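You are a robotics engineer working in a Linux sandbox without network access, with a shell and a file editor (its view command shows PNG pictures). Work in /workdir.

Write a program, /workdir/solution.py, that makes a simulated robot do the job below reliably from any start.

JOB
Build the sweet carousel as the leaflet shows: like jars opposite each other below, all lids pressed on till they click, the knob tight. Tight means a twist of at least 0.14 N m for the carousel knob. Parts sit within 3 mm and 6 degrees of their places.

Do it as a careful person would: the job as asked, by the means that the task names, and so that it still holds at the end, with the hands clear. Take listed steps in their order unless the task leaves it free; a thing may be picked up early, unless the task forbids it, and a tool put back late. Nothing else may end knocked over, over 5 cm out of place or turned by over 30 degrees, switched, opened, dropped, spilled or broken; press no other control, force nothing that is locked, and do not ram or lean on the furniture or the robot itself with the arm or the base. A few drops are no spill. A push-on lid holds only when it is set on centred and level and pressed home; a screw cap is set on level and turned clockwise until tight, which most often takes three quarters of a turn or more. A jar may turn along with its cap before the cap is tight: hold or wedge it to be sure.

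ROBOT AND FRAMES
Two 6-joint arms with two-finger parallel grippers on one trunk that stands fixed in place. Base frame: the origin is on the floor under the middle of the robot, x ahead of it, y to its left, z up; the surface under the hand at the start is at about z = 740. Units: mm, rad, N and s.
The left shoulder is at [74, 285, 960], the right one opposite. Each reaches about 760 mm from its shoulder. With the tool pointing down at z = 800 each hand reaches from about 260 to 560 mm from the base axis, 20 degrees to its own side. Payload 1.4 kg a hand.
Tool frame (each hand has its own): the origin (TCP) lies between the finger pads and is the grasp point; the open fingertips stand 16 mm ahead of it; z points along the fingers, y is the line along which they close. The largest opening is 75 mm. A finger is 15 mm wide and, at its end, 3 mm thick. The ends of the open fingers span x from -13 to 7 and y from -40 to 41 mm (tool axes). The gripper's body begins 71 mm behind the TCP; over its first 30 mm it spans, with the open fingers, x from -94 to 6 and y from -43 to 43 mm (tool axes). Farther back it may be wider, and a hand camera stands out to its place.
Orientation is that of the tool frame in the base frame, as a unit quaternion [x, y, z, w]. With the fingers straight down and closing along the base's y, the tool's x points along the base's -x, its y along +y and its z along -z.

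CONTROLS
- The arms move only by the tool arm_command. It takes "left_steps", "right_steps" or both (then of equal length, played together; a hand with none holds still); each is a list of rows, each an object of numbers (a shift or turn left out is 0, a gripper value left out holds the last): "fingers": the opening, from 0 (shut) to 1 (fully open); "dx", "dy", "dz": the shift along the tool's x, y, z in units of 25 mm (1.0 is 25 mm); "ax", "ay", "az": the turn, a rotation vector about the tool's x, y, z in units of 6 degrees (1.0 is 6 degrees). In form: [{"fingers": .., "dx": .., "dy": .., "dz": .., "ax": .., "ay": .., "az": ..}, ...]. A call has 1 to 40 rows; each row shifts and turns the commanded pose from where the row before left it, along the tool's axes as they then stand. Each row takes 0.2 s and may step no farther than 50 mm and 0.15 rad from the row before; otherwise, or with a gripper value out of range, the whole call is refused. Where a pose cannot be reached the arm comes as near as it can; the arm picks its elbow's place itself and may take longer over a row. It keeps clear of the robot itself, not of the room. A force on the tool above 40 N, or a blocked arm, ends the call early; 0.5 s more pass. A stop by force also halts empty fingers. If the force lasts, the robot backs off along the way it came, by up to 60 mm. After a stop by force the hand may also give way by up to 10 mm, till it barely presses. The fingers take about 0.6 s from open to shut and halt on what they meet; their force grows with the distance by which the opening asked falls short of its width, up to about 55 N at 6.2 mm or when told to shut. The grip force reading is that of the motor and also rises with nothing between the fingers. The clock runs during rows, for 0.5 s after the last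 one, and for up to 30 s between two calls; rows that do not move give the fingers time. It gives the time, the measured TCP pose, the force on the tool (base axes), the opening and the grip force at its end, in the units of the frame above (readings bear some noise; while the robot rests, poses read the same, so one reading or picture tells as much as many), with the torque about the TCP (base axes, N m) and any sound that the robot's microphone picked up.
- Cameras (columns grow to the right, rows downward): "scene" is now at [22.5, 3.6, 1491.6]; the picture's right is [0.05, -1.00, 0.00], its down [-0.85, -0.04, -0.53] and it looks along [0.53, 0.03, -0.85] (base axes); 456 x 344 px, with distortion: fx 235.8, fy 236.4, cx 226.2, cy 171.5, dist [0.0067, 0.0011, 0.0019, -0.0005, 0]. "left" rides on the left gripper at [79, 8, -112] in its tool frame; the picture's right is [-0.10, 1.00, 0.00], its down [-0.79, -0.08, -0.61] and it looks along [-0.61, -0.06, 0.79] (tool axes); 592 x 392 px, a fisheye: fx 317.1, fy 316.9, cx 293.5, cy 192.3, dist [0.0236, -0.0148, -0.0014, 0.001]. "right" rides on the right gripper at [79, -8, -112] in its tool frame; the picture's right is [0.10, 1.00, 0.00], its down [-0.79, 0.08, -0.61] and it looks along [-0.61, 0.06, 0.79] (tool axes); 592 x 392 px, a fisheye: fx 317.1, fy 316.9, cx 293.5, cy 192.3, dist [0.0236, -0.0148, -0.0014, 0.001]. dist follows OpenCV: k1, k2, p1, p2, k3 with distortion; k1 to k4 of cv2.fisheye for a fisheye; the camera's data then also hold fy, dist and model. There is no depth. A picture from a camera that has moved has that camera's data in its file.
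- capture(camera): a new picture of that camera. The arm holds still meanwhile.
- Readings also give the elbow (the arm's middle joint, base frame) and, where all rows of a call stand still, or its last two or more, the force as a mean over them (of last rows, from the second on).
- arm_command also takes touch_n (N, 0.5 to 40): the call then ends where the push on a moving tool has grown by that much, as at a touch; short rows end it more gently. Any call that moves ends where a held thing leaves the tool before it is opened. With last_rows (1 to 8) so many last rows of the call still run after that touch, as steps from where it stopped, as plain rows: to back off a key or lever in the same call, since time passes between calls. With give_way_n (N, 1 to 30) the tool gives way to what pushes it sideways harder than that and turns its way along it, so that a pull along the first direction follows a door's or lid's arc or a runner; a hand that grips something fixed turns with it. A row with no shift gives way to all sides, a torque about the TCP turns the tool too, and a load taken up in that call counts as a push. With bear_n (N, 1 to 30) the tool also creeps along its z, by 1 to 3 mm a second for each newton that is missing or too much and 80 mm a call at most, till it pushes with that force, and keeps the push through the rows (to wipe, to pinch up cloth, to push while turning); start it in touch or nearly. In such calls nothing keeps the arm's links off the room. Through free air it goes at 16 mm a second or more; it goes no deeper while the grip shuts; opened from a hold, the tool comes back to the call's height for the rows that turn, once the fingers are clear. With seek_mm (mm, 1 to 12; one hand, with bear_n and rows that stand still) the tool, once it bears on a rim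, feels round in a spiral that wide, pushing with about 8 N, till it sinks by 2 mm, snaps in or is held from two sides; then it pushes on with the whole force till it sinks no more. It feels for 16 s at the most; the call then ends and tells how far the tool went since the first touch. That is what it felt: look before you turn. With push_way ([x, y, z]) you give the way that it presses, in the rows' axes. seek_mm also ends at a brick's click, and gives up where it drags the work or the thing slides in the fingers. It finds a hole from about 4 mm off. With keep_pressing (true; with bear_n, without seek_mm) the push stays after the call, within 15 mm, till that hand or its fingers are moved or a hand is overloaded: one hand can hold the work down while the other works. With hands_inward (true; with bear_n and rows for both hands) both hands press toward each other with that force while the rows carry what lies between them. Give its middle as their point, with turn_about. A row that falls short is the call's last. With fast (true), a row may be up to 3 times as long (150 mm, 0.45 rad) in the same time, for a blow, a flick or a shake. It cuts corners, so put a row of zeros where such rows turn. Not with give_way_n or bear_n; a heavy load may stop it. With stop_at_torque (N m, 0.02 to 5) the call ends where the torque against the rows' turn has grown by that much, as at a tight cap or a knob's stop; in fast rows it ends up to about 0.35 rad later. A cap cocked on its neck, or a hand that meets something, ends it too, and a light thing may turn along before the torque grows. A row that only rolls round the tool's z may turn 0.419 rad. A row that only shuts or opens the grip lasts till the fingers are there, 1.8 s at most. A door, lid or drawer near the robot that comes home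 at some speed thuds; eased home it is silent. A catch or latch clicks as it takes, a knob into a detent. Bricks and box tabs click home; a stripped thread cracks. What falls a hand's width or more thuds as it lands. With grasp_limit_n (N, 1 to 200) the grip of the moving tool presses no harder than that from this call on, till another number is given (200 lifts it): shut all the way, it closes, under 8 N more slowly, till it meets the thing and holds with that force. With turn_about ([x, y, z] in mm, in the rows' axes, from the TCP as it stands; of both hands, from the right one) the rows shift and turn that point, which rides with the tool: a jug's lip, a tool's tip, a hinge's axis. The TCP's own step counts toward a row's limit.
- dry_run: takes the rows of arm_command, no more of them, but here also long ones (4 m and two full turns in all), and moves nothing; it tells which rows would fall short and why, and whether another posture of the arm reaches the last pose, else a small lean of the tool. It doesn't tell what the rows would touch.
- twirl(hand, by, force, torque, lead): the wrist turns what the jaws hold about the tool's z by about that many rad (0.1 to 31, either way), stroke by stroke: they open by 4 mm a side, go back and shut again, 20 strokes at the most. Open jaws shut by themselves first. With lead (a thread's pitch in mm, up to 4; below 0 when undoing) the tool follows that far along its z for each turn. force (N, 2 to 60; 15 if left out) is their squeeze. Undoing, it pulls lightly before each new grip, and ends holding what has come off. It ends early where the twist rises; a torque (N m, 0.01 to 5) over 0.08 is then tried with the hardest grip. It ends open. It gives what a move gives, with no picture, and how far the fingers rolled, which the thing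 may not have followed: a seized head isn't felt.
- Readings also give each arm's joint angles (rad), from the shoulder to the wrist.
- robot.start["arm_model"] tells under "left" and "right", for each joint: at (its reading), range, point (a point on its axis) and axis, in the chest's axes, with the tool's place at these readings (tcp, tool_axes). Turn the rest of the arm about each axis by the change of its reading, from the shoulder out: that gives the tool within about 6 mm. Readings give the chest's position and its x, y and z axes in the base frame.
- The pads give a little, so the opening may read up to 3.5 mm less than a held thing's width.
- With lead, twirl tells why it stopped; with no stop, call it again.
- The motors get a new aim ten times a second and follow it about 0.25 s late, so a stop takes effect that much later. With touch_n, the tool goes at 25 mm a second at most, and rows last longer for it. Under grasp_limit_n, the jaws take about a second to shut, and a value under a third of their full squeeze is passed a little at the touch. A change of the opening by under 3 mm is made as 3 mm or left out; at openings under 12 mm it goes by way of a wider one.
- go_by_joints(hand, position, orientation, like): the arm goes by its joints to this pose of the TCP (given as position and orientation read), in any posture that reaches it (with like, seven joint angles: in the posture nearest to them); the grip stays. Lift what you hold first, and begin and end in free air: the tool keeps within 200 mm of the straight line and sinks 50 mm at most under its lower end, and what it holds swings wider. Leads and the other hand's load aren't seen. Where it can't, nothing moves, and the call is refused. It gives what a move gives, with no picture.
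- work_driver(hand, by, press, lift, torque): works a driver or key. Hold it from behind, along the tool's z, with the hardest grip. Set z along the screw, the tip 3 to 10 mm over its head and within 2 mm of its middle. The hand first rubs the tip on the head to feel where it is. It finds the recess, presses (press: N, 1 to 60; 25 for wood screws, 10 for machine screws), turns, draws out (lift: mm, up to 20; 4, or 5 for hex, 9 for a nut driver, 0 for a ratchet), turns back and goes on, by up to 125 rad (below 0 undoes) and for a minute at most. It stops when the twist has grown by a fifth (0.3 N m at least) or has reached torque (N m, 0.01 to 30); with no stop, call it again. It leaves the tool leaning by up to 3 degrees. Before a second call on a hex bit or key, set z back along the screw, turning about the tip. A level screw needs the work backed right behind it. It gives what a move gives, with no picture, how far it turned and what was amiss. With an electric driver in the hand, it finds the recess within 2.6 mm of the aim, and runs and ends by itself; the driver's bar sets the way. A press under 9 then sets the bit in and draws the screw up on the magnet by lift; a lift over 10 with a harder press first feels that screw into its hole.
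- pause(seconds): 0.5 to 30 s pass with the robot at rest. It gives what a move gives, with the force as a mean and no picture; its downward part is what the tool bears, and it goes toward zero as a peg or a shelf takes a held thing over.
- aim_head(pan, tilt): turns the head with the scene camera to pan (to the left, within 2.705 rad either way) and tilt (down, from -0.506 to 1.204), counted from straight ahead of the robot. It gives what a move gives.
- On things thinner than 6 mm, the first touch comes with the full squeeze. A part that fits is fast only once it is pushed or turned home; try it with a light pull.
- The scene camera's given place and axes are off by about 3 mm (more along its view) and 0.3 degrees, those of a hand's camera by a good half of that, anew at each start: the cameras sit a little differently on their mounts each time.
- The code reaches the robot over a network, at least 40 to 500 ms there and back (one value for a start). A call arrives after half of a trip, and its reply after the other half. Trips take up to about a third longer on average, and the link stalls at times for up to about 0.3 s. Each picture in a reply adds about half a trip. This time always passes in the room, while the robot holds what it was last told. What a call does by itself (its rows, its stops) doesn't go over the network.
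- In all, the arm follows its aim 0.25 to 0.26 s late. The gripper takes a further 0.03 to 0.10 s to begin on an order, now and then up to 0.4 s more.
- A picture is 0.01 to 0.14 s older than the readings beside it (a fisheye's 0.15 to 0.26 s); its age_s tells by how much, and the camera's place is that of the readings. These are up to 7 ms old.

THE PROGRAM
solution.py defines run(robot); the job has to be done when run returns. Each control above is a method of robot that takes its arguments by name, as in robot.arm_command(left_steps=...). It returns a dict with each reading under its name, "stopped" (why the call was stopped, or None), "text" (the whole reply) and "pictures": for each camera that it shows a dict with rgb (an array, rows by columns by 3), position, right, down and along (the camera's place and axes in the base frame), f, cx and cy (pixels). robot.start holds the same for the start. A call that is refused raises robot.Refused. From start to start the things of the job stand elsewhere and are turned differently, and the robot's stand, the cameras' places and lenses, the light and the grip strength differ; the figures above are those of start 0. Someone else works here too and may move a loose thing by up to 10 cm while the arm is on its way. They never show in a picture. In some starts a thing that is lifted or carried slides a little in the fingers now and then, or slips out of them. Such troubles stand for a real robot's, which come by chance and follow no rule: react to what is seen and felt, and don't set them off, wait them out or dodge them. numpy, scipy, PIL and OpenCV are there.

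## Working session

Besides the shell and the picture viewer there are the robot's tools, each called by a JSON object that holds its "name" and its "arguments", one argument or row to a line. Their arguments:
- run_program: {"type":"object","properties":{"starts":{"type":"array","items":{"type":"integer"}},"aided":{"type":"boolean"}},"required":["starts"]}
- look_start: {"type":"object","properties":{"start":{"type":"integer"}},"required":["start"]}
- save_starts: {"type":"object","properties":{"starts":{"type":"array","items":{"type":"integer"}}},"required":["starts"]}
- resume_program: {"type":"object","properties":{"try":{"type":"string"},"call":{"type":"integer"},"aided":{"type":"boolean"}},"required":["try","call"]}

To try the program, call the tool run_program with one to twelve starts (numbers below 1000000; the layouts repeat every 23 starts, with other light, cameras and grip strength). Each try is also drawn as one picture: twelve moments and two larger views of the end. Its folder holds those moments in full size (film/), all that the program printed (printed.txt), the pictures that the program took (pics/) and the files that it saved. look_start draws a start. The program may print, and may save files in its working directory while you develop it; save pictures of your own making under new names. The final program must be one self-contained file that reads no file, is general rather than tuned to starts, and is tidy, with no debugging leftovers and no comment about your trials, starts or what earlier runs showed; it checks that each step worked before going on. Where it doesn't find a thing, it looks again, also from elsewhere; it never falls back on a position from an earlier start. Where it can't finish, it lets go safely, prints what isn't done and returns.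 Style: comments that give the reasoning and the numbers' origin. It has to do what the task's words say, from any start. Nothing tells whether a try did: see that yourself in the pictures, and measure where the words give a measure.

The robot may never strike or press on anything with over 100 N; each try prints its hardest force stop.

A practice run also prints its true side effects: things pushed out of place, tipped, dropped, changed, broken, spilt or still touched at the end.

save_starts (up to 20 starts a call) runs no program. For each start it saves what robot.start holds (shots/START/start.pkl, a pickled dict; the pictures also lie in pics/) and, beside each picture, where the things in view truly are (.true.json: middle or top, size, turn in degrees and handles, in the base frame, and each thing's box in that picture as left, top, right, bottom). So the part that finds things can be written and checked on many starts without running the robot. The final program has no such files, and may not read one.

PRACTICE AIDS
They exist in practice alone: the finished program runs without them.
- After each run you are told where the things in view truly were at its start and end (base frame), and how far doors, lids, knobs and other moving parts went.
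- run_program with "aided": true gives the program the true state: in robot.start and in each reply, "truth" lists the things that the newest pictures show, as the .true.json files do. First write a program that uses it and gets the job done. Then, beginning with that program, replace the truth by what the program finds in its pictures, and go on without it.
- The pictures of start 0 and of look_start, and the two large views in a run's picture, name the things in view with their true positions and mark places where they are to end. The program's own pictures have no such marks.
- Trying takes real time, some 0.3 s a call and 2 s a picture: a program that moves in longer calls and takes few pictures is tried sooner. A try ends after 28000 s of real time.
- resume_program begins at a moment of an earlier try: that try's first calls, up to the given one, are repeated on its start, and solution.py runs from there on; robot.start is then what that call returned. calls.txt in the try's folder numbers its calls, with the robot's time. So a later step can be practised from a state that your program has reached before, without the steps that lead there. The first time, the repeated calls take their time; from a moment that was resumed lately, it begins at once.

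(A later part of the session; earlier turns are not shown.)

```bash
cd /workdir; cat src/g_hands.py
```

```text
# ---------------------------------------------------------------- looking about, taking and setting down

class Hands:
    """The basic skills. One arm works at a time while the other waits at its own side."""

    def __init__(self, robot):
        self.robot, self.world = robot, World(robot)
        self.arms = list(self.world.arms.values())

    def planner(self, arm, *until):
        return Planner(self.world, arm, *until)

    # -- moving about

    def rest_pose(self, arm):
        """Folded and swung outward, where the arm hides nothing from the head."""
        side, ahead = -SIDE[arm.hand], bearing(self.world.middle)
        angle = side * (1.15 + max(side * ahead, 0))
        return frame(shoulder(arm.hand) + 240 * ray(angle) + 45 * UP, attitude(angle, 0))

    def park(self, arm):
        if np.linalg.norm(arm.pose()[:3, 3] - self.rest_pose(arm)[:3, 3]) > 40:
            arm.follow(self.planner(arm).route(self.rest_pose(arm), arm.opening))

    def travel(self, arm, goal, opening=None):
        for other in self.arms:
            if other is not arm:
                self.park(other)
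        arm.follow(self.planner(arm).route(goal, max(arm.opening, opening or 0)), opening)

    def unfold(self):
        """Before anything is known, each hand draws back above the spindle's height, and only then swings aside."""
        for arm in self.arms:
            start, rest = arm.pose(), self.rest_pose(arm)
            angle = bearing(start[:3, 3] - shoulder(arm.hand))
            back = frame(shoulder(arm.hand) + 240 * ray(angle) + 45 * UP, start[:3, :3])
            arm.follow([T for a, b in ((start, back), (back, rest))
                        for T in eased(lambda u: swung(arm.hand, a, b, u), a, b, 35)])

    def withdraw(self, arm, *touched):
        """Draws the open fingers back and up, clear of what they were at."""
        start, planner = arm.pose(), self.planner(arm)
        ways = [up * UP - back * ray(heading_of(start)) for back, up in ((45, 45), (20, 50), (60, 20), (0, 50))]
        strains = [planner.strain([shifted(start, u * way) for u in (.5, 1)], arm.opening, touched=touched) for way in ways]
        arm.move(shifted(start, ways[np.argmin(strains + .3 * np.arange(len(ways)))]), step=20)

    # -- finding

    def peek(self, arm, place, distance=300, slope=45 * DEG, aside=0.0):
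        """Looks at a place with a hand's camera, from about this far and this steeply, if the arm can."""
        planner, own = self.planner(arm), bearing(place - shoulder(arm.hand))
        options = []
        for off, more, further in itertools.product(np.arange(-60, 61, 20) * DEG, np.array([0, -12, 12, -24]) * DEG, (0, 50, 100)):
            # The middle of the free view lies 22 degrees ahead of the tool's z.
            R = attitude(own + aside + off, max(68 * DEG - slope - more, 0))
            eye = place - (distance + further) * (np.cos(slope + more) * ray(own + aside + off) - np.sin(slope + more) * UP)
            options.append((abs(off) + 2 * abs(more) + further / 150, frame(eye - R @ arm.mount[:3, 3], R)))
        for _, T in sorted(options, key=lambda option: option[0]):
            if T[2, 3] > CLUTTER_TOP + 40 and arm.room_in_joints(T) > .1 and planner.room(T, FULL_OPENING) > 35:
                self.travel(arm, T, FULL_OPENING)
                self.world.look(arm.hand)
                return

    def nearest_arms(self, place):
        return sorted(self.arms, key=lambda arm: apart(place, shoulder(arm.hand)))

    def views(self):
        """Looks at the table from one side after another, pausing after each."""
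        world = self.world
        yield world.look("scene")
        for aside in (0, .7):
            for part in world.parts:
                if world.loose(part) and (part.lost or part.credit < 2):
                    yield self.peek(self.nearest_arms(part.place())[0], part.place(), 260, 55 * DEG, aside)
        for arm in self.arms:
            self.park(arm)
        yield world.look("scene")
        for arm in self.arms:
            own = bearing(world.middle - shoulder(arm.hand))
            for off, radius in ((0, 600), (.6, 550), (1.2, 400), (0, 330), (-.6, 500)):
                yield self.peek(arm, np.r_[(shoulder(arm.hand) + radius * ray(own - SIDE[arm.hand] * off))[:2], TABLE], 330, 55 * DEG)
            self.park(arm)
        pan, down = self.robot.start["head pan, tilt"]
        for aside in (.6, -.6):
            self.robot.aim_head(pan=pan + aside, tilt=down)
            world.look("scene")
            yield self.robot.aim_head(pan=pan, tilt=down)

    def absent(self, names, credit=1):
        """Those of these kinds of which a part is missing, or was seen less often than this."""
        return [name for name in names if KINDS[name].count > sum(
            not part.lost and (part.credit >= credit or not self.world.loose(part)) for part in self.world.named(name))]

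    def find(self, names, credit=1):
        """Looks about till all parts of these kinds are known."""
        views = self.views()
        while self.absent(names, credit):
            if next(views, self) is self:
                raise Trouble("can't find the " + ", ".join(self.absent(names, credit)))

    def survey(self):
        """Finds the parts. Seeing them through its own camera from two sides also calibrates each arm."""
        world = self.world
        self.unfold()
        world.look("scene")
        for arm in self.arms:
            places = sorted((part.place() for part in world.parts), key=lambda place: apart(place, shoulder(arm.hand)))
            self.peek(arm, np.mean(places[:8] or [world.middle], 0), 330, 60 * DEG, .3)
            self.peek(arm, world.middle + 40 * UP, 330, 38 * DEG)
        try:
            self.find(KINDS, credit=2)
        except Trouble as trouble:
            print(f"Starting although it {trouble}.")
        world.area = ConvexHull([*grid(world.middle, 60, 30)[:, :2], *(part.place()[:2] for part in world.parts if not part.lost)]).equations

    # -- taking

    def take(self, arm, part, lean):
        """Picks a part up. False if it turns out to stand elsewhere, so that a new plan is needed."""
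        kind, planner, planned = part.kind, self.planner(arm), part.place()
        heading, opening = planner.pick(part, lean)[1], open_width(kind)

        def above(height):
            return shifted(grasp_pose(part.place(), kind, heading, lean), height * UP)

        # The first look is from above all the clutter, since things may have been moved meanwhile.
        rise = max(CLUTTER_TOP + 15 - TABLE - kind.grip[1], hover_height(kind) + 20)
        views = [shifted(above(rise), -back * ray(heading)) for back in np.array([1, .6, .3, 0]) * (15 + rise * np.tan(lean))]
        views = [T for T in views if arm.room_in_joints(T) > .05 and planner.room(T, opening) > 15]
        for view in views[:1] + [None]:
            self.travel(arm, above(hover_height(kind)) if view is None else view, opening)
            self.world.look(arm.hand)
            if not self.world.seen(part) and (view is None or self.world.missed(part)):
                self.world.lose(part)
            if part.lost or apart(part.place(), planned) > 12 or self.planner(arm).room(above(0), opening, touched=(part, "table")) < 1:
                return False
        arm.move(above(0))
        self.close_on(arm, part)
        start = arm.pose()
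        arm.move(shifted(start, hover_height(kind) * UP + 15 * (UP - ray(heading)) * (part.seat is None)), step=15)
        return True

    def close_on(self, arm, part):
        # A tier is heavy for its narrow hub; 35 N hold everything else with a wide margin.
        arm.grip(0, grasp_limit_n=200 if part.kind.pockets else 35)
        # The pads give by up to 3.5 mm.
        if not -5 < arm.opening - 2 * part.kind.grip[0] < 2.5:
            felt = arm.opening
            arm.grip(open_width(part.kind))
            self.withdraw(arm, part)
            self.world.belief.loosen(part, play(8))
            raise Trouble(f"the fingers closed to {felt:.0f} mm on the {part.name}")
        # The fingers bring the part to their middle and square it to their faces.
        T, tool = part.pose(), arm.pose()
        across = tool[:3, 1] @ T[:3, :3]
        skew = np.cross(across, UP)
        held = T @ nudge(np.r_[0, 0, 0, skew * across[2]])
        held[:3, 3] -= tool[:3, 1] * (tool[:3, 1] @ (apply(held, [0, 0, part.kind.grip[1] + 4]) - tool[:3, 3]))
        kept = np.eye(6)
        kept[:3, :3] -= np.outer(across, across)
        kept[3:, 3:] -= np.outer(skew, skew)
        part.hang(arm, held, kept, play(.3, .3, .5))
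        arm.held = part

    def still_holds(self, arm):
        arm.grip(0)
        return arm.opening > 10

    # -- setting down

    def spread(self, part, host):
        """How well a part's place is known across its host's axis: the standard deviation in the worse direction."""
        mapping = part.motion_against(host)[:2]
        return np.sqrt(np.linalg.eigvalsh(mapping @ self.world.belief.cov @ mapping.T).max())

    def inspect(self, arm, seat, spread):
        """Looks at the held part over its seat. The hand's camera judges distance poorly, so the head helps out."""
        world, part = self.world, arm.held
        hosts = seat.host.chain() if seat.host else []
        stack = [other for other in world.parts if hosts and hosts[-1] in other.chain()]
        part_seen, stack_seen = False, not hosts
        for camera in (arm.hand, "scene"):
            world.look(camera)
            part_seen, stack_seen = part_seen or world.seen(part), stack_seen or any(map(world.seen, stack))
            if seat.tier() and world.missed(seat.host):
                world.jostle(seat.host, spun=15)
            elif part_seen and stack_seen and (not hosts or self.spread(part, seat.host) < spread):
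                return
        if not stack_seen:
            world.belief.loosen(hosts[-1], play(35))
            raise Trouble("the carousel isn't where it was")
        if not part_seen:
            raise Trouble(f"the {part.name} doesn't show in the hand")

    def lower(self, arm, seat):
        """Brings the held part over a seat and lowers it in as far as the hand can go."""
        part, top = arm.held, max(seat.catches, default=0)

        def plan():
            strain, heading, slide = self.planner(arm).setting(part, part.local, seat)
            if strain == np.inf:
                raise Trouble(f"the {part.name} can't be set down as it is held")
            return heading, slide

        def at(height, aside=0):
            return tool_for(part.local, seat.place() + height * UP + aside, heading)

        heading, slide = plan()
        self.travel(arm, at(top + 30))
        self.inspect(arm, seat, 3)
        heading, slide = plan()
        arm.move(at(top + 7))
        if seat.catches:
            self.inspect(arm, seat, .6)
            # The joints' friction swallows small corrections, so each is made with a fresh run-up.
            for _ in range(3):
                if apart(part.place(), seat.place()) > .8:
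                    arm.move(at(top + 28))
                    arm.move(at(top + 7))
        try:
            for catch in seat.catches:
                # The soft arm presses with about 2 N if the part catches. Circling then lets it find the way in,
                # mostly nearer and farther, which the hand's camera judges worst.
                arm.move(at(catch - 9), free=False)
                for farther in (-2, -5.5, 2, 5.5, None):
                    if (part.place() - seat.place())[2] < catch - min(4, catch / 2):
                        break
                    if farther is None:
                        raise Trouble(f"the {part.name} catches on its way down")
                    arm.follow([at(catch - 2, farther * ray(heading) + 3 * np.sin(np.pi * u) ** .5 * ray(4 * np.pi * u))
                                for u in np.arange(1, 13) / 12.01], free=False, push=1.5)
                self.world.centred(part, seat)
            if min(seat.catches, default=9) > slide + 8:
                arm.move(at(slide - 3), free=False)
        except Trouble:
            if self.still_holds(arm):
                arm.move(at(top + 30), free=False)
            raise

    def let_go(self, arm, seat):
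        """Opens the fingers and draws them away. Till a picture shows it, the part is only roughly in its seat."""
        part = arm.held
        if seat.host:
            self.world.jostle(seat.host)
        part.seat, arm.held = seat, None
        part.settle(play(1.2, 2.2, 2.5, 10 * bool(part.kind.pockets)) * (seat.play > 0))
        arm.grip(open_width(part.kind, 7))
        self.withdraw(arm, part, seat.host or "table")
        if not seat.host:
            part.seat, part.credit = None, 1

    def confirm(self, arm, part):
        """Looks whether a part on the carousel sits in its seat, from other sides too before it says no."""
        world, seat, ever_seen = self.world, part.seat, False
        middle = seat.place() + part.kind.solids[-1][2] / 2 * UP
        for view in ("here", .5, "scene", -.5):
            if view in ("here", "scene"):
                world.look(arm.hand if view == "here" else view)
            else:
                self.peek(arm, middle, 220, 35 * DEG, view)
            ever_seen |= world.seen(part)
            # The job allows 3 mm and 6 degrees; a loaded tier leans by up to 4 degrees on the spindle.
            off = part.local[:3, 3] - seat.spot
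            part.fitted = (world.seen(part) and np.hypot(*off[:2]) < 2.4 and abs(off[2]) < 2.2
                           and tilt(part.local) < (5.5 if part.kind.pockets else 4) * DEG)
            if part.fitted:
                part.settle(play(0, spun=10 if part.spin_unknown() else 2))
                return
            if not world.seen(part):
                world.jostle(part, spun=15)
                world.belief.loosen(part, play(3, 4, 5))
        if not ever_seen:
            self.world.lose(part)
        raise Trouble(f"the {part.name} doesn't sit in its place")

    def free_spot(self, arm, part, hold, taker=None, lean=None):
        """A seat on the table where the arm can set a part down, and the taker, if any, can get it with this lean
        when its turn comes."""
        arms = [arm, taker or arm]
        now, later = self.planner(arm), self.planner(arms[1], part.name)
        places = grid(self.world.middle, 700, 25)
        places = places[self.world.outside(places) <= 0]
        columns = np.array([blob(place, part.kind.solids[0][0], 100) for place in places])
        room = np.min([gaps(columns, planner.but((part, "table"))).min(1) for planner in (now, later)], 0)
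        # An arm is most at ease about 450 mm from its shoulder.
        unease = np.max([abs(apart(places, shoulder(a.hand)) - 450) for a in arms], 0) - 4 * np.minimum(room, 45)
        options = [(np.inf, None)]
        for i in [i for i in np.argsort(unease) if room[i] > 12][:60:2]:
            seat = Seat(None, places[i], (), play(1, spun=2))
            strain = now.setting(part, hold, seat)[0] + 10 / room[i]
            options.append((strain + (later.pick(part, lean, places[i])[0] if taker else 0), seat))
        strain, seat = cheapest(options)
        if strain == np.inf:
            raise Trouble(f"there is no free spot for the {part.name}")
        return seat

    def empty_hands(self):
        """After a mishap: stands what is still held on the table, and notes what has slipped away."""
        for arm in self.arms:
            part = arm.held
            if part and self.still_holds(arm):
                seat = self.free_spot(arm, part, part.local)
                self.lower(arm, seat)
                self.let_go(arm, seat)
            elif part:
                self.world.lose(part)
                arm.held = None
```

```bash
cd /workdir; cat src/h_job.py
```

```text
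# ---------------------------------------------------------------- the job

LEANS = np.array([15, 25, 32, 38, 44, 50, 53, 56, 60, 64, 68]) * DEG
HEMMED_IN = 2.5         # the strain of a pick with about 5 mm to spare
# Heights above the foot's underside: the top of the threaded stud, and the spindle's shoulder below it.
STUD_TOP, SHOULDER = 221.0, 208.0
# The knob rests 4 mm down on the stud and is tight with its underside about on the shoulder.
KNOB_REST, KNOB_PITCH = STUD_TOP - 4, 1.25
POCKET_FLOOR, POCKET_DEPTH = 3.0, 7.0
LID_DEPTH = 7.6         # how far a lid comes down over its jar: 7 mm when set on, 8.3 when pressed home
TIPS_APART = 14.0       # the opening for pressing with both fingertips


class Job(Hands):
    def fitted(self, *names):
        return [part for name in names for part in self.world.named(name) if part.fitted]

    def facing(self, arm, tier, place):
        """The turn of a tier that brings this place on it to the side nearest the arm."""
        return wrap(bearing(shoulder(arm.hand) - tier.place()) - bearing(place - tier.place()))

    @staticmethod
    def bother(angle):
        """What turning a tier by this angle costs, on the scale of the planner's strain."""
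        return 1 + .4 * abs(angle) if angle else 0

    # -- from the table into a seat

    def settings(self, arm, part, seats):
        """For each lean, the best (cost, seat, turn of its tier) for this arm to set such a part into."""
        options = {lean: [] for lean in LEANS}
        tier, ways = seats[0].tier(), [(seats, 0)]
        if tier:
            seat = min(seats, key=lambda seat: abs(self.facing(arm, tier, seat.place())))
            if abs(self.facing(arm, tier, seat.place())) > 20 * DEG:
                ways.append(([seat], self.facing(arm, tier, seat.place())))
        for some, angle in ways:
            with (tier or part).turned(angle):
                planner = self.planner(arm)
                for seat, lean in itertools.product(some, LEANS):
                    strain = planner.setting(part, usual_hold(part.kind, lean), seat)[0]
                    # Far round the tier, the spindle and the other jars get between the camera and the seat.
                    strain += (self.facing(arm, tier, seat.place()) / (100 * DEG)) ** 4 if tier else 0
                    options[lean].append((strain + self.bother(angle), seat, angle))
        return {lean: cheapest(options[lean]) for lean in LEANS}

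    def plans(self, parts, seats):
        """Ways to get on with these like parts, each a cost and an action with its arguments."""
        picks, sets = {}, {}
        for arm in self.arms:
            planner = self.planner(arm)
            for lean, setting in self.settings(arm, parts[0], seats).items():
                # At a middling lean the hand's camera sees both the sides and the tops of things.
                unease = ((lean - 38 * DEG) / (35 * DEG)) ** 2
                picks[arm, lean] = cheapest((planner.pick(part, lean)[0] + unease + part.grudge(arm, lean), part) for part in parts)
                sets[arm, lean] = setting[0] + unease, *setting[1:]
        for (arm, lean), (cost, part) in picks.items():
            more, seat, angle = sets[arm, lean]
            yield (cost + more, self.drag, seat.tier(), angle) if angle else (cost + more, self.bring, arm, part, lean, seat)
        # A part that no single hold can bring to its seat is first stood where a better hold can be had.
        giver = min(picks, key=lambda key: picks[key][0])
        taker = min((key for key in sets if key[1] <= 50 * DEG), key=lambda key: sets[key][0])
        yield picks[giver][0] + sets[taker][0] + 2.5, self.hand_on, picks[giver][1], *giver, *taker

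    def advance(self, seats):
        """Does the next thing toward fitting one more part. seats lists, for each kind, the seats that it may take."""
        self.find(seats)
        if self.make_room(seats):
            return
        waiting = [part for name in seats for part in self.world.named(name) if not part.fitted]
        # A part that sits badly blocks its seat, so it is set anew first.
        waiting = [part for part in waiting if part.seat] or waiting
        kinds = {part.name: [other for other in waiting if other.name == part.name] for part in waiting}
        cost, action, *arguments = cheapest(plan for name, parts in kinds.items() for plan in self.plans(parts, seats[name]))
        if cost == np.inf:
            self.peek(self.nearest_arms(waiting[0].place())[0], waiting[0].place())
            raise Trouble(f"no arm can bring the {waiting[0].name} to its place")
        action(*arguments)

    def make_room(self, due):
        """Moves a part that is wanted later, if the growing carousel would hem it in. True if there was one."""
        for part in self.world.parts:
            if part.name in ("foot", *due) or part.lost or part.moves > 1 or not self.world.loose(part):
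                continue
            arms = self.nearest_arms(part.place())
            later = [self.planner(arm, part.name) for arm in arms]
            if any(planner.pick(part, lean)[0] < HEMMED_IN for planner in later for lean in LEANS[2:]):
                continue
            cost, arm, lean = cheapest((planner.pick(part, lean)[0], planner.arm, lean)
                                       for planner in map(self.planner, arms) for lean in LEANS[1:])
            if cost + 1 < min(planner.pick(part, lean)[0] for planner in later for lean in LEANS[1:]):
                part.moves += 1
                self.hand_on(part, arm, lean, self.nearest_arms(self.world.named("foot")[0].place())[0], 38 * DEG)
                return True
        return False

    def hand_on(self, part, arm, lean, taker, its_lean):
        seat = self.free_spot(arm, part, usual_hold(part.kind, lean), taker, its_lean)
        self.bring(arm, part, lean, seat)

    def bring(self, arm, part, lean, seat):
        part.attempts.append((arm, lean))
        if not self.take(arm, part, lean):
            return
        for tries_left in (2, 1, 0):
            try:
                self.lower(arm, seat)
                if part.name == "knob" and seat.host:
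                    self.start_thread(arm, seat)
                break
            except Trouble as trouble:
                holds = self.still_holds(arm)
                # What slips out right over its seat has most likely dropped into it.
                if not holds and seat.host and apart(part.place(), seat.place()) < 5:
                    break
                if not holds or not tries_left:
                    raise
                print(f"Once more, as {trouble}.")
        self.let_go(arm, seat)
        if seat.host:
            self.confirm(arm, part)

    # -- turning a tier

    def drag(self, tier, angle):
        """Turns a tier toward this angle with the fingertips on its plate, between two pockets."""
        spacing, middle = 2 * np.pi / len(tier.kind.pockets), tier.place()
        # Under one spacing at a time, so that the pockets' pattern tells how far it truly went.
        angle = np.clip(angle, 12 * DEG - spacing, spacing - 12 * DEG)

        def at(arm, where, lean, height=0):
            own = bearing(middle - shoulder(arm.hand))
            point = middle + (tier.kind.solids[0][0] - 13) * ray(where) + (tier.kind.solids[0][2] + height) * UP
            return fingertip_pose(point, own + wrap(where - own - np.pi) / 2, lean)

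        starts = bearing(tier.pose()[:3, 0]) + spacing * (np.arange(len(tier.kind.pockets)) + .5)
        options = []
        for arm, share in itertools.product(self.arms, (1, .7, .4)):
            planners = []
            for u in (0, .5, 1):
                with tier.turned(u * share * angle):
                    planners.append((u * share * angle, self.planner(arm)))
            for start, lean in itertools.product(starts, LEANS[1:6:2]):
                ends = wrap(start - bearing(shoulder(arm.hand) - middle)) + np.array([0, share * angle])
                if abs(ends).max() < 115 * DEG:
                    strain = max(planner.strain([at(arm, start + done, lean, height) for height in (-4, 30)], 0, touched=(tier,))
                                 for done, planner in planners)
                    options.append((strain + 2 * (1 - share) + .2 * (ends ** 2).max(), arm, start, lean, share * angle))
        strain, arm, start, lean, angle = cheapest(options)
        if strain == np.inf:
            raise Trouble(f"no arm can turn the {tier.name}")
        self.travel(arm, at(arm, start, lean, 30), 0)
        # The plate tips by up to 6 mm under the finger. About 3 N grip it well, and the foot bears them.
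        down = eased(lambda u: at(arm, start, lean, 30 - 35 * u), at(arm, start, lean, 30), at(arm, start, lean, -5), 12)
        arc = [at(arm, start + u * angle, lean, -5) for u in pace(abs(angle) * tier.kind.solids[0][0] / 9)]
        try:
            arm.follow(down + down[-1:] + arc, free=False, push=[0] * len(down) + [2.5] * (1 + len(arc)))
        finally:
            tier.spin_by(angle / 2, 0)
            self.world.jostle(tier, spun=20)
            self.withdraw(arm, tier)
        self.world.look(arm.hand)
        self.learn_spin(arm, tier)

    def learn_spin(self, arm, tier):
        if tier.spin_unknown():
            self.world.look("scene")
        for aside in (0, .6, -.6):
            if tier.spin_unknown():
                self.peek(arm, tier.place(), 280, 45 * DEG, aside)
        if tier.spin_unknown():
            raise Trouble(f"can't see how the {tier.name} is turned")

    # -- pressing a lid home

    def pressing_pose(self, arm, lid, lean, height=0):
        top = apply(lid.pose(), [0, 0, lid.kind.solids[0][2]])
        return fingertip_pose(top + height * UP, bearing(top - shoulder(arm.hand)), lean)

    def pressings(self, lid):
        """Ways to press a lid, each (cost, turn of its tier, arm, lean, lid). An upright, near hand pushes hardest."""
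        tier = lid.seat.tier()
        for arm in self.arms:
            facing = self.facing(arm, tier, lid.place())
            for angle in (0, facing) if abs(facing) > 15 * DEG else (0,):
                with tier.turned(angle):
                    planner = self.planner(arm)
                    poses = {lean: [self.pressing_pose(arm, lid, lean, height) for height in (-5, 25)]
                             for lean in np.arange(5, 41, 5) * DEG}
                for lean, (low, high) in poses.items():
                    # Lids click at up to 20 N. Off to the side, the push also turns the tier.
                    weak = max(0, 27 + 4 * lid.failures - arm.strength(low)) / 3
                    aside = ((facing - angle) / (55 * DEG / (1 + lid.failures))) ** 4
                    strain = planner.strain([low, high], TIPS_APART, touched=lid.chain()[:2])
                    yield strain + weak + aside + self.bother(angle), angle, arm, lean, lid

    def press(self, arm, lean, lid):
        self.travel(arm, self.pressing_pose(arm, lid, lean, 25), TIPS_APART)
        self.world.belief.loosen(lid, play(1, 1, 1.5))
        self.confirm(arm, lid)
        self.travel(arm, self.pressing_pose(arm, lid, lean, 25), TIPS_APART)
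        touch, force, arm.heard = self.pressing_pose(arm, lid, lean), 6, ""
        try:
            # A light push first tips the tier as far as it goes; the hard one starts from there.
            down = eased(lambda u: shifted(touch, 25 * (1 - u) * UP), arm.pose(), touch, 12)
            arm.follow(down + [touch] * 3, free=False, push=[0] * len(down) + [2, 4, force])
            touch = arm.pose()
            for more in np.unique(np.minimum([18, 23, 28, 33], arm.strength(touch))):
                if not self.clicked(arm):
                    arm.follow([touch] * 4, free=False, push=np.linspace(force, more, 5)[1:], rest=2)
                    force = more
            arm.follow([touch] * 5, free=False, push=np.linspace(force, 0, 6)[1:], rest=0)
        except Trouble as trouble:
            print(f"Pressing ended early, as {trouble}.")
        self.world.jostle(lid, spun=15)
        self.withdraw(arm, *lid.chain()[:2])
        self.world.belief.loosen(lid, play(1, 1, 1.5))
        self.confirm(arm, lid)
        lid.fast = self.clicked(arm)
        if not lid.fast:
            lid.failures += 1
            # After two presses without a click it is lifted off and set on anew.
            lid.fitted = lid.failures % 2 == 1
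            raise Trouble(f"the {lid.name} did not click at {force:.0f} N")

    @staticmethod
    def clicked(arm):
        return "snap" in arm.heard or "click" in arm.heard

    # -- screwing the knob on
    # The hand can't point straight down at that height, so it leans and swings about the spindle instead of rolling.

    def start_thread(self, arm, seat):
        """Turns the knob a little while it is still held, so that its thread bites before the fingers open."""
        planner, hold, heading = self.planner(arm), arm.held.local, heading_of(arm.pose())

        def at(angle):
            return tool_for(hold, seat.place() - 4 * UP, heading - angle)

        angle = next((angle for angle in np.arange(60, 20, -10) * DEG
                      if planner.strain([at(angle)], arm.opening, touched=(seat.host,)) < 2), 20 * DEG)
        arm.follow([at(u * angle) for u in pace(angle / .09)], free=False)

    def swings(self, knob):
        """Ways to work the knob, each (cost, arm, lean, how far the hand can swing to either side)."""
        for arm in self.arms:
            planner, own = self.planner(arm), bearing(knob.place() - shoulder(arm.hand))
            for lean, span in itertools.product(np.arange(30, 61, 6) * DEG, np.arange(20, 61, 10) * DEG):
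                poses = [grasp_pose(knob.place(), knob.kind, own + u * span, lean) for u in (1, -1, 0)]
                yield planner.strain(poses, open_width(knob.kind, 6), touched=knob.chain()) + 2 / span, arm, lean, span

    def screw(self):
        """Step: turns the knob clockwise, stroke by stroke, till the pads slip on it."""
        if not self.stack("knob", KNOB_REST):
            return False
        world, knob = self.world, self.fitted("knob")[0]
        cost, arm, lean, span = cheapest(self.swings(knob))
        if cost == np.inf:
            raise Trouble("no arm can turn the knob")
        own, opening = bearing(knob.place() - shoulder(arm.hand)), open_width(knob.kind, 6)
        sink = KNOB_PITCH * span / np.pi

        def at(angle, height=0):
            return grasp_pose(knob.place() + height * UP, knob.kind, own + angle, lean)

        self.travel(arm, shifted(at(span, 25), -15 * ray(own + span)), opening)
        world.look(arm.hand)
        arm.move(at(span))
        firm = 0
        try:
            # Half as many strokes again as the thread's length calls for.
            for stroke in range(int(1.5 * (KNOB_REST - SHOULDER) / sink) + 4):
                arm.grip(0, grasp_limit_n=45)
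                if not -5 < arm.opening - 2 * knob.kind.grip[0] < 2.5:
                    knob.fitted = False
                    raise Trouble(f"the fingers closed to {arm.opening:.0f} mm on the knob")
                reply = arm.follow([at(span * (1 - 2 * u), -1 - sink * u) for u in pace(2 * span / .13)], free=False, rest=2)
                # Turning freely, the joints' friction reads as up to 0.12 N m; at 45 N the pads slip at over 0.25.
                firm = firm + 1 if reply[arm.hand + "_moment"][2] > .22 else 0
                knob.local[2, 3] = max(SHOULDER + .5, knob.local[2, 3] - sink * (firm == 0))
                world.belief.loosen(knob, play(0, .5))
                if firm == 2:
                    break
                arm.follow([at(span * (2 * u - 1)) for u in pace(2 * span / .145)], opening)
                if stroke % 6 == 5:
                    world.look(arm.hand)
        finally:
            arm.grip(opening)
            self.withdraw(arm, knob)
        knob.seat = knob.seat._replace(spot=np.array([0, 0, SHOULDER + 1]))
        world.belief.loosen(knob, play(.5, 2.5, 1.5))
        world.jostle(self.fitted("small tier")[0], spun=15)
        if firm < 2:
            raise Trouble("the knob turns without getting tight")
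        self.confirm(arm, knob)
        return True

    # -- the steps: each call does one more thing, and tells whether the step is complete

    def stack(self, name, height):
        """Step: threads a part onto the spindle, to rest with its underside at this height."""
        if not self.fitted(name):
            self.find(["foot"])
            catches = tuple(edge - height for edge in (STUD_TOP, SHOULDER) if edge > height)
            # The holes are up to 0.4 mm wider than the spindle, which lets a tier lean by a few degrees.
            loose = play(.5, .6, 2.5) if KINDS[name].pockets else play(.3, .4, .7)
            self.advance({name: [Seat(self.world.named("foot")[0], np.array([0, 0, height]), catches, loose)]})
        return bool(self.fitted(name))

    def fill(self, tier_name, *names):
        """Step: stands jars in a tier's pockets. With two kinds, those alike go opposite each other."""
        tier = self.fitted(tier_name)[0]
        pockets = [Seat(tier, np.r_[place, POCKET_FLOOR], (POCKET_DEPTH,), play(.7, .4, .7)) for place in tier.kind.pockets]
        filled = {i: jar.name for i, pocket in enumerate(pockets) for jar in self.fitted(*names)
                  if np.array_equal(jar.seat.spot, pocket.spot)}
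        if len(filled) < len(pockets):
            self.learn_spin(self.nearest_arms(tier.place())[0], tier)
            self.advance({name: [pocket for i, pocket in enumerate(pockets) if i not in filled
                                 and all((other == name) == ((i - k) % len(names) == 0) for k, other in filled.items())]
                          for name in names if len(self.fitted(name)) < KINDS[name].count})
        return len(filled) == len(pockets)

    def cap(self, name, *jar_names):
        """Step: sets a lid on each jar and presses it till it clicks. The tier is turned only when nothing is handy."""
        jars, lids = self.fitted(*jar_names), self.fitted(name)
        bare = [jar for jar in jars if not any(lid.parent is jar for lid in lids)]
        if not bare and all(lid.fast for lid in lids):
            return True
        tier = jars[0].parent
        self.learn_spin(self.nearest_arms(tier.place())[0], tier)
        ways = [way for lid in lids if not lid.fast for way in self.pressings(lid)]
        cost, angle, *how = cheapest(ways + [(1e9, 0)])
        if how and not angle:
            self.press(*how)
        elif bare:
            self.advance({name: [Seat(jar, np.array([0, 0, jar.kind.solids[-1][2] - LID_DEPTH]), (LID_DEPTH,), play(.3, .7, 1))
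                                 for jar in bare]})
        elif how:
            self.drag(tier, angle)
        else:
            raise Trouble(f"no arm can press the {name}")
        return False

    def persist(self, step, *arguments):
        """Repeats a step till it is complete. It gives up when the same trouble comes for the fourth time."""
        troubles = []
        for _ in range(50):
            try:
                self.empty_hands()
                if step(*arguments):
                    return
            except (Trouble, self.robot.Refused) as trouble:
                troubles.append(str(trouble))
                if troubles.count(str(trouble)) == 4:
                    raise Trouble(trouble)
                print(f"Trying again, as {trouble}.")
        raise Trouble("it does not get on")

    def finish(self):
        """Leaves nothing in the fingers and both arms clear of the table."""
        for action, *arguments in [(self.empty_hands,)] + [(self.park, arm) for arm in self.arms]:
            try:
                action(*arguments)
            except (Trouble, self.robot.Refused) as trouble:
                print(f"While clearing the hands: {trouble}.")

    def steps(self):
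        """The leaflet's steps; the foot already stands on the table. Each part rests on the one before it."""
        return [("the washer", self.stack, "washer", 35),
                ("the large tier", self.stack, "large tier", 43),
                ("the large jars", self.fill, "large tier", "grape jar", "lemon jar"),
                ("the white lids", self.cap, "white lid", "grape jar", "lemon jar"),
                ("the sleeve", self.stack, "sleeve", 73),
                ("the small tier", self.stack, "small tier", 148),
                ("the knob", self.screw),
                ("the mint jars", self.fill, "small tier", "mint jar"),
                ("the blue lids", self.cap, "blue lid", "mint jar")]


def run(robot):
    job = Job(robot)
    steps = job.steps()
    try:
        job.survey()
        while steps:
            job.persist(*steps[0][1:])
            print(f"Done: {steps.pop(0)[0]}.")
    except (Trouble, robot.Refused) as trouble:
        print(f"Giving up, as {trouble}. Not done: {', '.join(step[0] for step in steps)}.")
    job.finish()
```

```bash
cd /workdir; cat src/e_world.py; cat dev/tap.py dev/xp.py dev/t8.py
```

```text
# ---------------------------------------------------------------- the table, its parts and the cameras

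# Parts that can't be mistaken come first, so that they rule out look-alikes: a lid for a washer, a label for the knob.
SEARCH_ORDER = ("large tier", "small tier", "foot", "blue lid", "white lid", "grape jar", "lemon jar", "mint jar",
                "washer", "knob", "sleeve")


class World:
    def __init__(self, robot):
        self.robot, self.belief = robot, Belief()
        self.arms = {hand: Arm(robot, self.belief, hand) for hand in SIDE}
        self.head = Node(self.belief, None, camera_frame(robot.start["pictures"]["scene"]), np.zeros(6))
        self.scene = Node(self.belief, self.head, np.eye(4), play(3, 5, .3, .3))
        self.parts = []
        self.area = np.zeros((1, 3))        # the sides of the parts' first hull, under which there surely is table
        self.ghosts = []                    # finds (kind, camera, place) that another view did not bear out
        self.backdrop = np.zeros((0, 6))    # blobs for what stands on the table behind the parts
        eye = self.head.pose()
        # The head starts out turned to the work.
        self.middle = eye[:3, 3] + eye[:3, 2] * (TABLE - eye[2, 3]) / eye[2, 2]

    def named(self, name):
        return [part for part in self.parts if part.name == name]

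    def add(self, name):
        self.parts.append(Part(self.belief, name))
        return self.parts[-1]

    def shoot(self, camera):
        picture = self.robot.capture(camera=camera)["pictures"][camera]
        if camera == "scene":
            self.head.local = camera_frame(picture)
            return Shot(picture, self.scene)
        arm = self.arms[camera]
        # The picture's data give the tool's axes to more digits than the readings do.
        arm.set_joints(inverse(camera, frame(arm.read_pose[:3, 3], (camera_frame(picture) @ invert(arm.mount))[:3, :3])))
        shot = Shot(picture, arm.camera)
        finger = np.array([(7, 0, 16), (7, 3, 16), (-9, 0, 16), (7, 23, -55), (7, 23, -70), (7, 0, -70), (-68, 0, -62)])
        shapes = [(1, (finger + [0, arm.opening / 2, 0]) * [1, side, 1]) for side in (1, -1)]
        shapes += [(2, [(7, y, z) for y in (-55, 0, 55) for z in (-60, -130)] + [(-68, y, -60) for y in (-40, 40)])]
        for mark, corners in shapes:
            hull = cv2.convexHull(shot.pixels(apply(invert(arm.camera.local), corners)).astype(np.int32))
            cv2.fillConvexPoly(shot.blocked, hull, mark)
        shot.blocked = cv2.dilate(shot.blocked, np.ones((11, 11), np.uint8))
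        return shot

    def loose(self, part):
        """Whether it stands on the table with nothing on it."""
        return part.parent is None and not any(other.parent is part for other in self.parts)

    def seen(self, part):
        return part.sighting is not None and part.sighting.share > 0

    def missed(self, part):
        """Whether the newest picture should have shown the part, but did not."""
        return part.sighting is not None and part.sighting.share == 0

    def lose(self, part):
        """The part isn't where it was believed to be; it will be looked for on the table."""
        part.reset(None, frame([*part.place()[:2], TABLE]), play(10))
        self.ghosts += [part.origin] if part.origin else []
        part.lost, part.fitted, part.seat, part.origin = True, False, None, None

    def outside(self, places):
        """About how far these places lie outside the area in which the parts were first found."""
        return (places[:, :2] @ self.area[:, :2].T + self.area[:, 2]).max(1)

    def outlines(self, shot, parts):
        """The unhidden outline of each of these parts."""
        eye = shot.camera.pose()[:3, 3]
        poses = {part: part.pose() for part in self.parts if not part.lost}
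        balls = np.vstack([np.vstack(arm.balls(arm.pose(), arm.opening)) + [0, 0, 0, 4]
                           for arm in self.arms.values() if arm.camera is not shot.camera])
        lines = {}
        for part in parts:
            T = poses[part]
            line = outline(part.name, apply(invert(T), eye))
            if part.parent:
                # Off the table, a white part may show against the still whiter leaflet.
                line.mix[(line.mix > 0).all(1)] = 0
            # Others are grown by a millimetre, as an edge right beside theirs is spoilt; the part itself is shrunk.
            near = [(other, pose, -1.5 if other is part else 1) for other, pose in poses.items()
                    if np.linalg.norm(np.cross(pose[:3, 3] - eye, unit(T[:3, 3] - eye))) < 330]
            clear = ~hidden(eye, apply(T, line.points), near, balls)
            lines[part] = Outline(*(column[clear] for column in line))
        return lines

    def look(self, camera):
        """Takes a picture and lets every part that shows in it correct the belief."""
        shot = self.shoot(camera)
        tipping = shot.camera.motion()[3:5]
        if np.trace(tipping @ self.belief.cov @ tipping.T) > DEG ** 2:
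            # While the camera's own pose is vague, one wrong edge would mislead. A first pass trusts each part little.
            shot.accuracy = 12 * MODEL_ACCURACY
            self.match_all(shot)
            shot.accuracy = MODEL_ACCURACY
        self.match_all(shot)
        for part in self.parts:
            if self.loose(part) and not part.lost:
                # A miss counts where at least 30 px of outline should have shown.
                doubted = self.missed(part) and part.sighting.length > 30 and shot.overlooks(part.place())
                part.credit = min(3, part.credit + self.seen(part) - doubted)
                part.origin = part.origin if part.credit < 2 else None
                if doubted and part.credit <= 0:
                    self.lose(part)
        self.search(shot)
        return shot

    def match_all(self, shot):
        for part in self.parts:
            part.sighting = None
        ahead = [part for part in self.parts if not part.lost and apply(invert(shot.camera.pose()), part.place())[2] > -60]
        # What a tier carries can't be looked for till it is known how the tier is turned.
        for tier in [part for part in ahead if part.spin_unknown()]:
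            self.match_anew(shot, tier)
        lines = self.outlines(shot, [part for part in ahead if part.sighting is None
                                     and not any(host.spin_unknown() for host in part.chain())])

        def clearness(part):
            uv, _, length, _ = shot.trace(part.pose(), lines[part])
            return (length * shot.shows(uv) * lines[part].mix.any(1)).sum() / (1 + len(part.kind.pockets))

        # The clearest go first: each match narrows the search for the next.
        for part in sorted((part for part in lines if len(lines[part].points) >= 10), key=clearness, reverse=True):
            self.match(shot, part, lines[part])

    def doubts(self, part):
        """Ever wider covariances for how a part may have moved unnoticed."""
        if isinstance(part.parent, Arm):
            # A held part can shift and swivel between the pads, but only within their plane.
            modes = adjoint(invert(part.local) @ frame([0, 0, 8]))[:, [0, 2, 4]] * [2.5, 2.5, 4 * DEG]
            return [size * modes @ modes.T for size in (0, 1, 9)]
        return [np.diag(play(across) ** 2) for across in ((0, 7) if self.loose(part) else (0,))]

    def match(self, shot, part, line):
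        mapping = part.motion_against(shot.camera)
        doubts = self.doubts(part)
        for i, doubt in enumerate(doubts):
            seen = fit_outline(shot, part.pose(), line, mapping @ self.belief.cov @ mapping.T + doubt,
                               held=part.parent is shot.camera.parent)
            if seen is None:
                return
            # A part that has moved must match better to be believed. The surprise is a chi-square of few degrees.
            if seen.share > (.62 if i else .45) and seen.surprise < (25 if i + 1 == len(doubts) else 14):
                self.belief.cov[part.states, part.states] += doubt
                self.belief.learn(mapping, seen.information, seen.pull)
                part.sighting = seen
                return
            part.sighting = seen._replace(share=0)

    def match_anew(self, shot, part):
        """Matches a part of which it isn't known how it is turned: a tier first by its rim alone."""
        line = self.outlines(shot, [part])[part]
        if part.kind.pockets:
            self.match(shot, part, Outline(*(column[line.edge < 3] for column in line)))
            if self.missed(part) or not self.find_spin(shot, part):
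                return
            line = self.outlines(shot, [part])[part]
        self.match(shot, part, line)

    def find_spin(self, shot, tier):
        """Fits a tier's pockets and what stands in them at turns 12 degrees apart, to half a pocket's spacing either
        way. True if one turn suits clearly better than the others."""
        mapping = tier.motion_against(shot.camera)
        family = [part for part in self.parts if tier in part.chain()]
        half, tries = np.pi / len(tier.kind.pockets), []
        for angle in np.linspace(-half, half, int(half / (6 * DEG)) + 1):
            cov = mapping @ self.belief.cov @ mapping.T
            cov[5], cov[:, 5] = 0, 0
            cov[5, 5] = (2.5 * DEG) ** 2
            with tier.turned(angle):
                pieces = []
                for part, line in self.outlines(shot, family).items():
                    T = invert(tier.pose()) @ part.pose()
                    line = line._replace(points=apply(T, line.points), along=line.along @ T[:3, :3].T,
                                         outward=line.outward @ T[:3, :3].T)
                    pieces.append([column[(line.edge > 2) | (part is not tier)] for column in line])
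                seen = fit_outline(shot, tier.pose(), Outline(*map(np.concatenate, zip(*pieces))), cov)
            # Short outlines match by chance, so 30 px are counted against each.
            tries.append((seen.share * seen.length / (seen.length + 30), angle + seen.step[5]) if seen else (0, angle))
        share, angle = max(tries)
        clear = share > np.median([share for share, _ in tries]) + .15
        if clear:
            tier.spin_by(angle, 2)
        return clear

    def jostle(self, part, spun=4):
        """After a touch, this part and those that bear it may sit anywhere within their play."""
        *seated, base = part.chain()
        for part in seated:
            part.settle(play(0, spun=spun * bool(part.kind.pockets)))
        self.belief.loosen(base, play(.5))

    def centred(self, part, seat):
        """A held part has gone into its seat, so it stands within a millimetre of the seat's middle."""
        self.belief.loosen(part, play(2))
        self.belief.learn(part.motion_against(seat.host)[:2], np.eye(2), apply(invert(part.pose()), seat.place())[:2])

    def table_colour(self, shot, middle):
        """The median colour of the table top around a place; the parts cover too little of it to matter."""
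        uv = shot.project(grid(middle, 180, 12))
        uv = uv[shot.shows(uv)]
        return np.median(shot.sample(shot.image, uv), 0) if len(uv) > 30 else None

    def search(self, shot):
        """Looks in this picture for parts that were never found, or that are not where they were."""
        for name in SEARCH_ORDER:
            strays = [part for part in self.named(name) if self.loose(part) and (part.lost or self.missed(part))]
            unknown = KINDS[name].count - len(self.named(name))
            if not strays and not unknown:
                continue
            # Someone else moves a thing by 100 mm at the most; a lost one may be anywhere among the others.
            anywhere = unknown or any(part.lost for part in strays)
            middle = self.middle if anywhere else np.r_[np.mean([part.place()[:2] for part in strays], 0), TABLE]
            places = grid(middle, 750 if anywhere else 125 + max(apart(part.place(), middle) for part in strays), 3)
            reach = np.min([apart(places, shoulder(hand)) for hand in SIDE], 0)
            likely = (reach < 750) & (reach > 120) & shot.overlooks(places) & (self.outside(places) < (999 if unknown else 110))
            colour = self.table_colour(shot, middle)
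            if colour is None or not likely.any():
                continue
            for place in self.discover(shot, name, places[likely], colour, strays):
                if any(name == other and camera is shot.camera and apart(place, at) < 15 for other, camera, at in self.ghosts):
                    continue
                nearest = min(strays, key=lambda part: apart(part.place(), place), default=None)
                if nearest and (apart(nearest.place(), place) < 125 or not unknown and nearest.lost):
                    strays.remove(nearest)
                elif unknown:
                    nearest, unknown = self.add(name), unknown - 1
                else:
                    continue
                nearest.reset(None, frame(place), play(6, spun=40 * bool(KINDS[name].pockets)))
                nearest.lost, nearest.credit, nearest.origin = False, 1, (name, shot.camera, place)
                self.match_anew(shot, nearest)

    def discover(self, shot, name, places, colour, strays):
        """Places at which the picture shows a part of this kind that no known part accounts for, best first."""
        kind, eye = KINDS[name], shot.camera.pose()[:3, 3]
        known = [(part, part.pose(), 1) for part in self.parts if not part.lost and part not in strays]
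        found = []
        for score, place in candidates(shot, name, places, colour):
            patch = place + kind.patch[0] * ray(bearing(eye - place)) + kind.patch[1] * UP
            if hidden(eye, eye + 2 * (patch - eye)[None], known, np.zeros((0, 4)))[0] or any(
                    T[2, 3] < TABLE + 20 and apart(T[:3, 3], place) < part.kind.solids[0][0] + kind.solids[0][0] - 6
                    for part, T, _ in known):
                continue
            # A thing that stands on the table has table around it, unlike a drawing on the leaflet.
            uv = shot.project(place + (kind.solids[0][0] + 16) * ray(np.arange(24) * 15 * DEG))
            around = tinted(shot.sample(shot.image, uv) / colour, (0, 360, 0, .5, 1.6)).mean()
            line = outline(name, eye - place)
            line = Outline(*(column[line.edge < 3] for column in line))
            clear = ~hidden(eye, line.points + place, known, np.zeros((0, 4)))
            seen = fit_outline(shot, frame(place), Outline(*(column[clear] for column in line)), np.diag(play(3, .5) ** 2))
            if seen and seen.share > .6 and around > .4 and score > .3:
                found.append((score + seen.share + around / 2, place + seen.step[:3] * [1, 1, 0]))
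        return [place for _, place in sorted(found, key=lambda entry: -entry[0])]


def grid(middle, radius, step):
    """Places on the table within a circle."""
    steps = np.arange(-radius, radius, step)
    places = np.stack(np.meshgrid(steps + middle[0], steps + middle[1], [TABLE]), -1).reshape(-1, 3)
    return places[apart(places, middle) < radius]


# ======== development harness
import pickle, io, os, time, traceback, sys
np.set_printoptions(suppress=True,precision=1,linewidth=220)
NAME={"small jar lid":"blue lid","carousel knob":"knob",'carousel foot':'foot','nylon washer':'washer','large carousel tier':'large tier','small carousel tier':'small tier','lemon drop jar':'lemon jar','grape drop jar':'grape jar','mint drop jar':'mint jar','spindle sleeve':'sleeve','large jar lid':'white lid'}
class Tap:
    def __init__(s,r): s.r=r; s.start=r.start; s.Refused=r.Refused; s.LOG=[('start',None,r.start)]; s.n=0; s.truth=r.start.get('truth'); s.t=0; s.f=open('trace.txt','w')
    def say(s,*a): print(f'[{s.n} {s.t:.0f}s]',*a,file=s.f,flush=True)
    def __getattr__(s,name):
        def f(**k):
            r=getattr(s.r,name)(**k); s.n+=1; s.LOG.append((name,k,r)); s.t=r.get('time',s.t)
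            if r.get('truth'): s.truth=r['truth']
            for l in r['text'].split('\n'):
                if name!='capture' and l and ('out of reach' in l or not l.startswith(('left','right','chest','head','time','stops so far'))): s.say('  TEXT',l[:400])
            return r
        return f
class Pk(pickle.Pickler):
    def persistent_id(s,o):
        if isinstance(o,Tap): return 'tap'
        if isinstance(o,type) and globals().get(o.__name__) is o and o.__module__==Tap.__module__: return o.__name__
        if isinstance(o,Kind): return 'kind:'+[n for n in KINDS if KINDS[n] is o][0]
class Upk(pickle.Unpickler):
    def persistent_load(s,i): return TAP if i=='tap' else KINDS[i[5:]] if i.startswith('kind:') else globals()[i]
def checkpoint(b,tag):
    with open(f'ck_{tag}.pkl','wb') as f: Pk(f).dump((TAP.n,b))
    TAP.say('CHECKPOINT',tag)
def restore(path):
    n,b=Upk(open(path,'rb')).load(); TAP.n=n; return b
def short(p): return p.name[0]+p.name.split()[-1][0]+str([q for q in p.belief.owners if getattr(q,'name',0)==p.name].index(p))
_look=World.look
def look(s,camera):
    before={p:p.place() for p in s.parts}
    shot=_look(s,camera); im=cv2.resize(shot.image[...,::-1].astype(np.uint8),None,fx=1.5,fy=1.5,interpolation=cv2.INTER_CUBIC)
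    for p,line in s.outlines(shot,[p for p in s.parts if p.sighting and not p.lost]).items():
        uv=shot.trace(p.pose(),line)[0]
        for u in uv[shot.shows(uv,p.parent is not shot.camera.parent)]: cv2.circle(im,tuple(np.round(((u+.5)*1.5-.5)*16).astype(int).tolist()),10,(255,255,0) if p.sighting.share else (0,0,255),-1,cv2.LINE_AA,4)
    cv2.imwrite(f'o{TAP.n:03d}.jpg',im if camera=='scene' else im[::-1,::-1])
    def jump(p): return 999 if p not in before else np.linalg.norm(p.place()-before[p])
    TAP.say('  look',camera,' '.join('%s:%.1f/%d'%(short(p),p.sighting.share,p.sighting.surprise)+('*%d'%jump(p) if jump(p)>5 else '')+'!'*int(p.lost) for p in s.parts if p.sighting and (p.sighting.share<.6 or p.sighting.surprise>8 or isinstance(p.parent,Arm) or jump(p)>5)),'n',sum(s.seen(p) for p in s.parts))
    return shot
World.look=look
def true(name,near=None):
    c=[t for t in TAP.truth or [] if NAME.get(t['name'],t['name'])==name]
    if near is not None and c: c=[min(c,key=lambda t:np.linalg.norm(np.array(t['centre'])-near))]
    return [(t['centre'],t['foot_top_z'],t['tilt'],t['yaw']) for t in c]
def run(robot):
    global TAP
    TAP=Tap(robot)
    try: main(TAP)
    except Exception: traceback.print_exc(file=sys.stdout); traceback.print_exc(file=TAP.f)
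    finally: pickle.dump(TAP.LOG,open('log.pkl','wb')); TAP.f.close()
def fmt(x):
    if isinstance(x,Part): return short(x)+str(x.place().round().astype(int))
    if isinstance(x,Arm): return x.hand
    if isinstance(x,Seat): return 'seat'+str(x.place().round().astype(int))
    if isinstance(x,float): return '%.0f'%(x/DEG)
    return str(x)
def logged(cls,name,after=None):
    f=getattr(cls,name)
    def g(s,*a,**k):
        if not after: TAP.say(name,*map(fmt,a))
        try: return f(s,*a,**k)
        finally:
            if after: TAP.say('  '+name,*after(s,*a))
    setattr(cls,name,g)
for n in ('bring','drag','press','hand_on','start_thread'): logged(Job,n)
logged(World,'lose')
_cen=World.centred
def centred(s,p,seat):
    TAP.say('  in',(p.place()-seat.place())@turn(2,heading_of(p.parent.pose()))); _cen(s,p,seat)
World.centred=centred
def tru(p):
    t=true(p.name,p.place()+p.kind.solids[-1][2]/2*UP)
    if not t: return ''
    d=apply(p.pose(),[0,0,p.kind.solids[-1][2]/2])-t[0][0]
    return 'err%s t%s'%(d,t[0][2]) if np.linalg.norm(d)<25 else ''
logged(Job,'inspect',lambda s,arm,seat,_:(arm.held.place()-seat.place(),'sd %.2f'%(s.spread(arm.held,seat.host) if seat.host else 0),'tilt %.1f'%(tilt(arm.held.pose())/DEG),tru(arm.held),tru(seat.host) if seat.host else ''))
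logged(Job,'lower',lambda s,arm,seat:(arm.held.place()-seat.place(),'hd %.0f'%(wrap(heading_of(arm.pose())-bearing(seat.place()-shoulder(arm.hand)))/DEG),'q3 %.2f'%arm.q[2]))
_settle=Part.settle
def settle(p,slack=0):
    if sys._getframe(1).f_code.co_name=='confirm': TAP.say('  fitted',short(p),p.local[:3,3]-p.seat.spot,'tilt %.1f'%(tilt(p.local)/DEG),'share %.2f'%p.sighting.share,tru(p))
    _settle(p,slack)
Part.settle=settle
_spin=Part.spin_by
def spin_by(p,a,d):
    if p.parent: TAP.say('  spin',short(p),'%.0f'%(a/DEG))
    _spin(p,a,d)
Part.spin_by=spin_by
_follow=Arm.follow
def follow(a,poses,opening=None,free=True,push=0.0,rest=1):
    r=_follow(a,poses,opening,free,push,rest); c=sys._getframe(1).f_code.co_name
    if c=='lower': TAP.say('  wiggle',(a.pose()[:3,3]-poses[-1][:3,3])@turn(2,heading_of(a.pose())))
    if c=='drag' or c=='press' and np.max(push)>5: TAP.say('  push %.0f'%np.ravel(push)[-1],a.pose()[:3,3]-poses[-1][:3,3],np.array(r[a.hand+'_force']))
    if c=='screw' and not free: TAP.say('  stroke %.2f'%r[a.hand+'_moment'][2],a.pose()[:3,3]-poses[-1][:3,3],'z %.1f'%TAP.job.world.named('knob')[0].local[2,3])
    return r
Arm.follow=follow
import builtins
def print(*a,**k):
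    if 'file' in k: return builtins.print(*a,**k)
    TAP.say('PRINT',*a)
    if not str(a[0]).startswith('Done'): builtins.print('%d %.0fs'%(TAP.n,TAP.t),*a)
def whole(robot,resume=None,first=0,last=9):
    job=TAP.job=restore(resume) if resume else Job(robot); steps=list(enumerate(job.steps()))[first:last]
    try:
        if not resume:
            job.survey(); TAP.say('LAYOUT',[(p.name,p.place()[:2].round().tolist()) for p in job.world.parts]); checkpoint(job,'0')
        for i,st in steps:
            job.persist(*st[1:]); print('Done',st[0]); checkpoint(job,str(i+1))
    except (Trouble,robot.Refused) as t: print('GIVING UP',t)
    job.finish(); print('end')
def main(robot): whole(robot)
```

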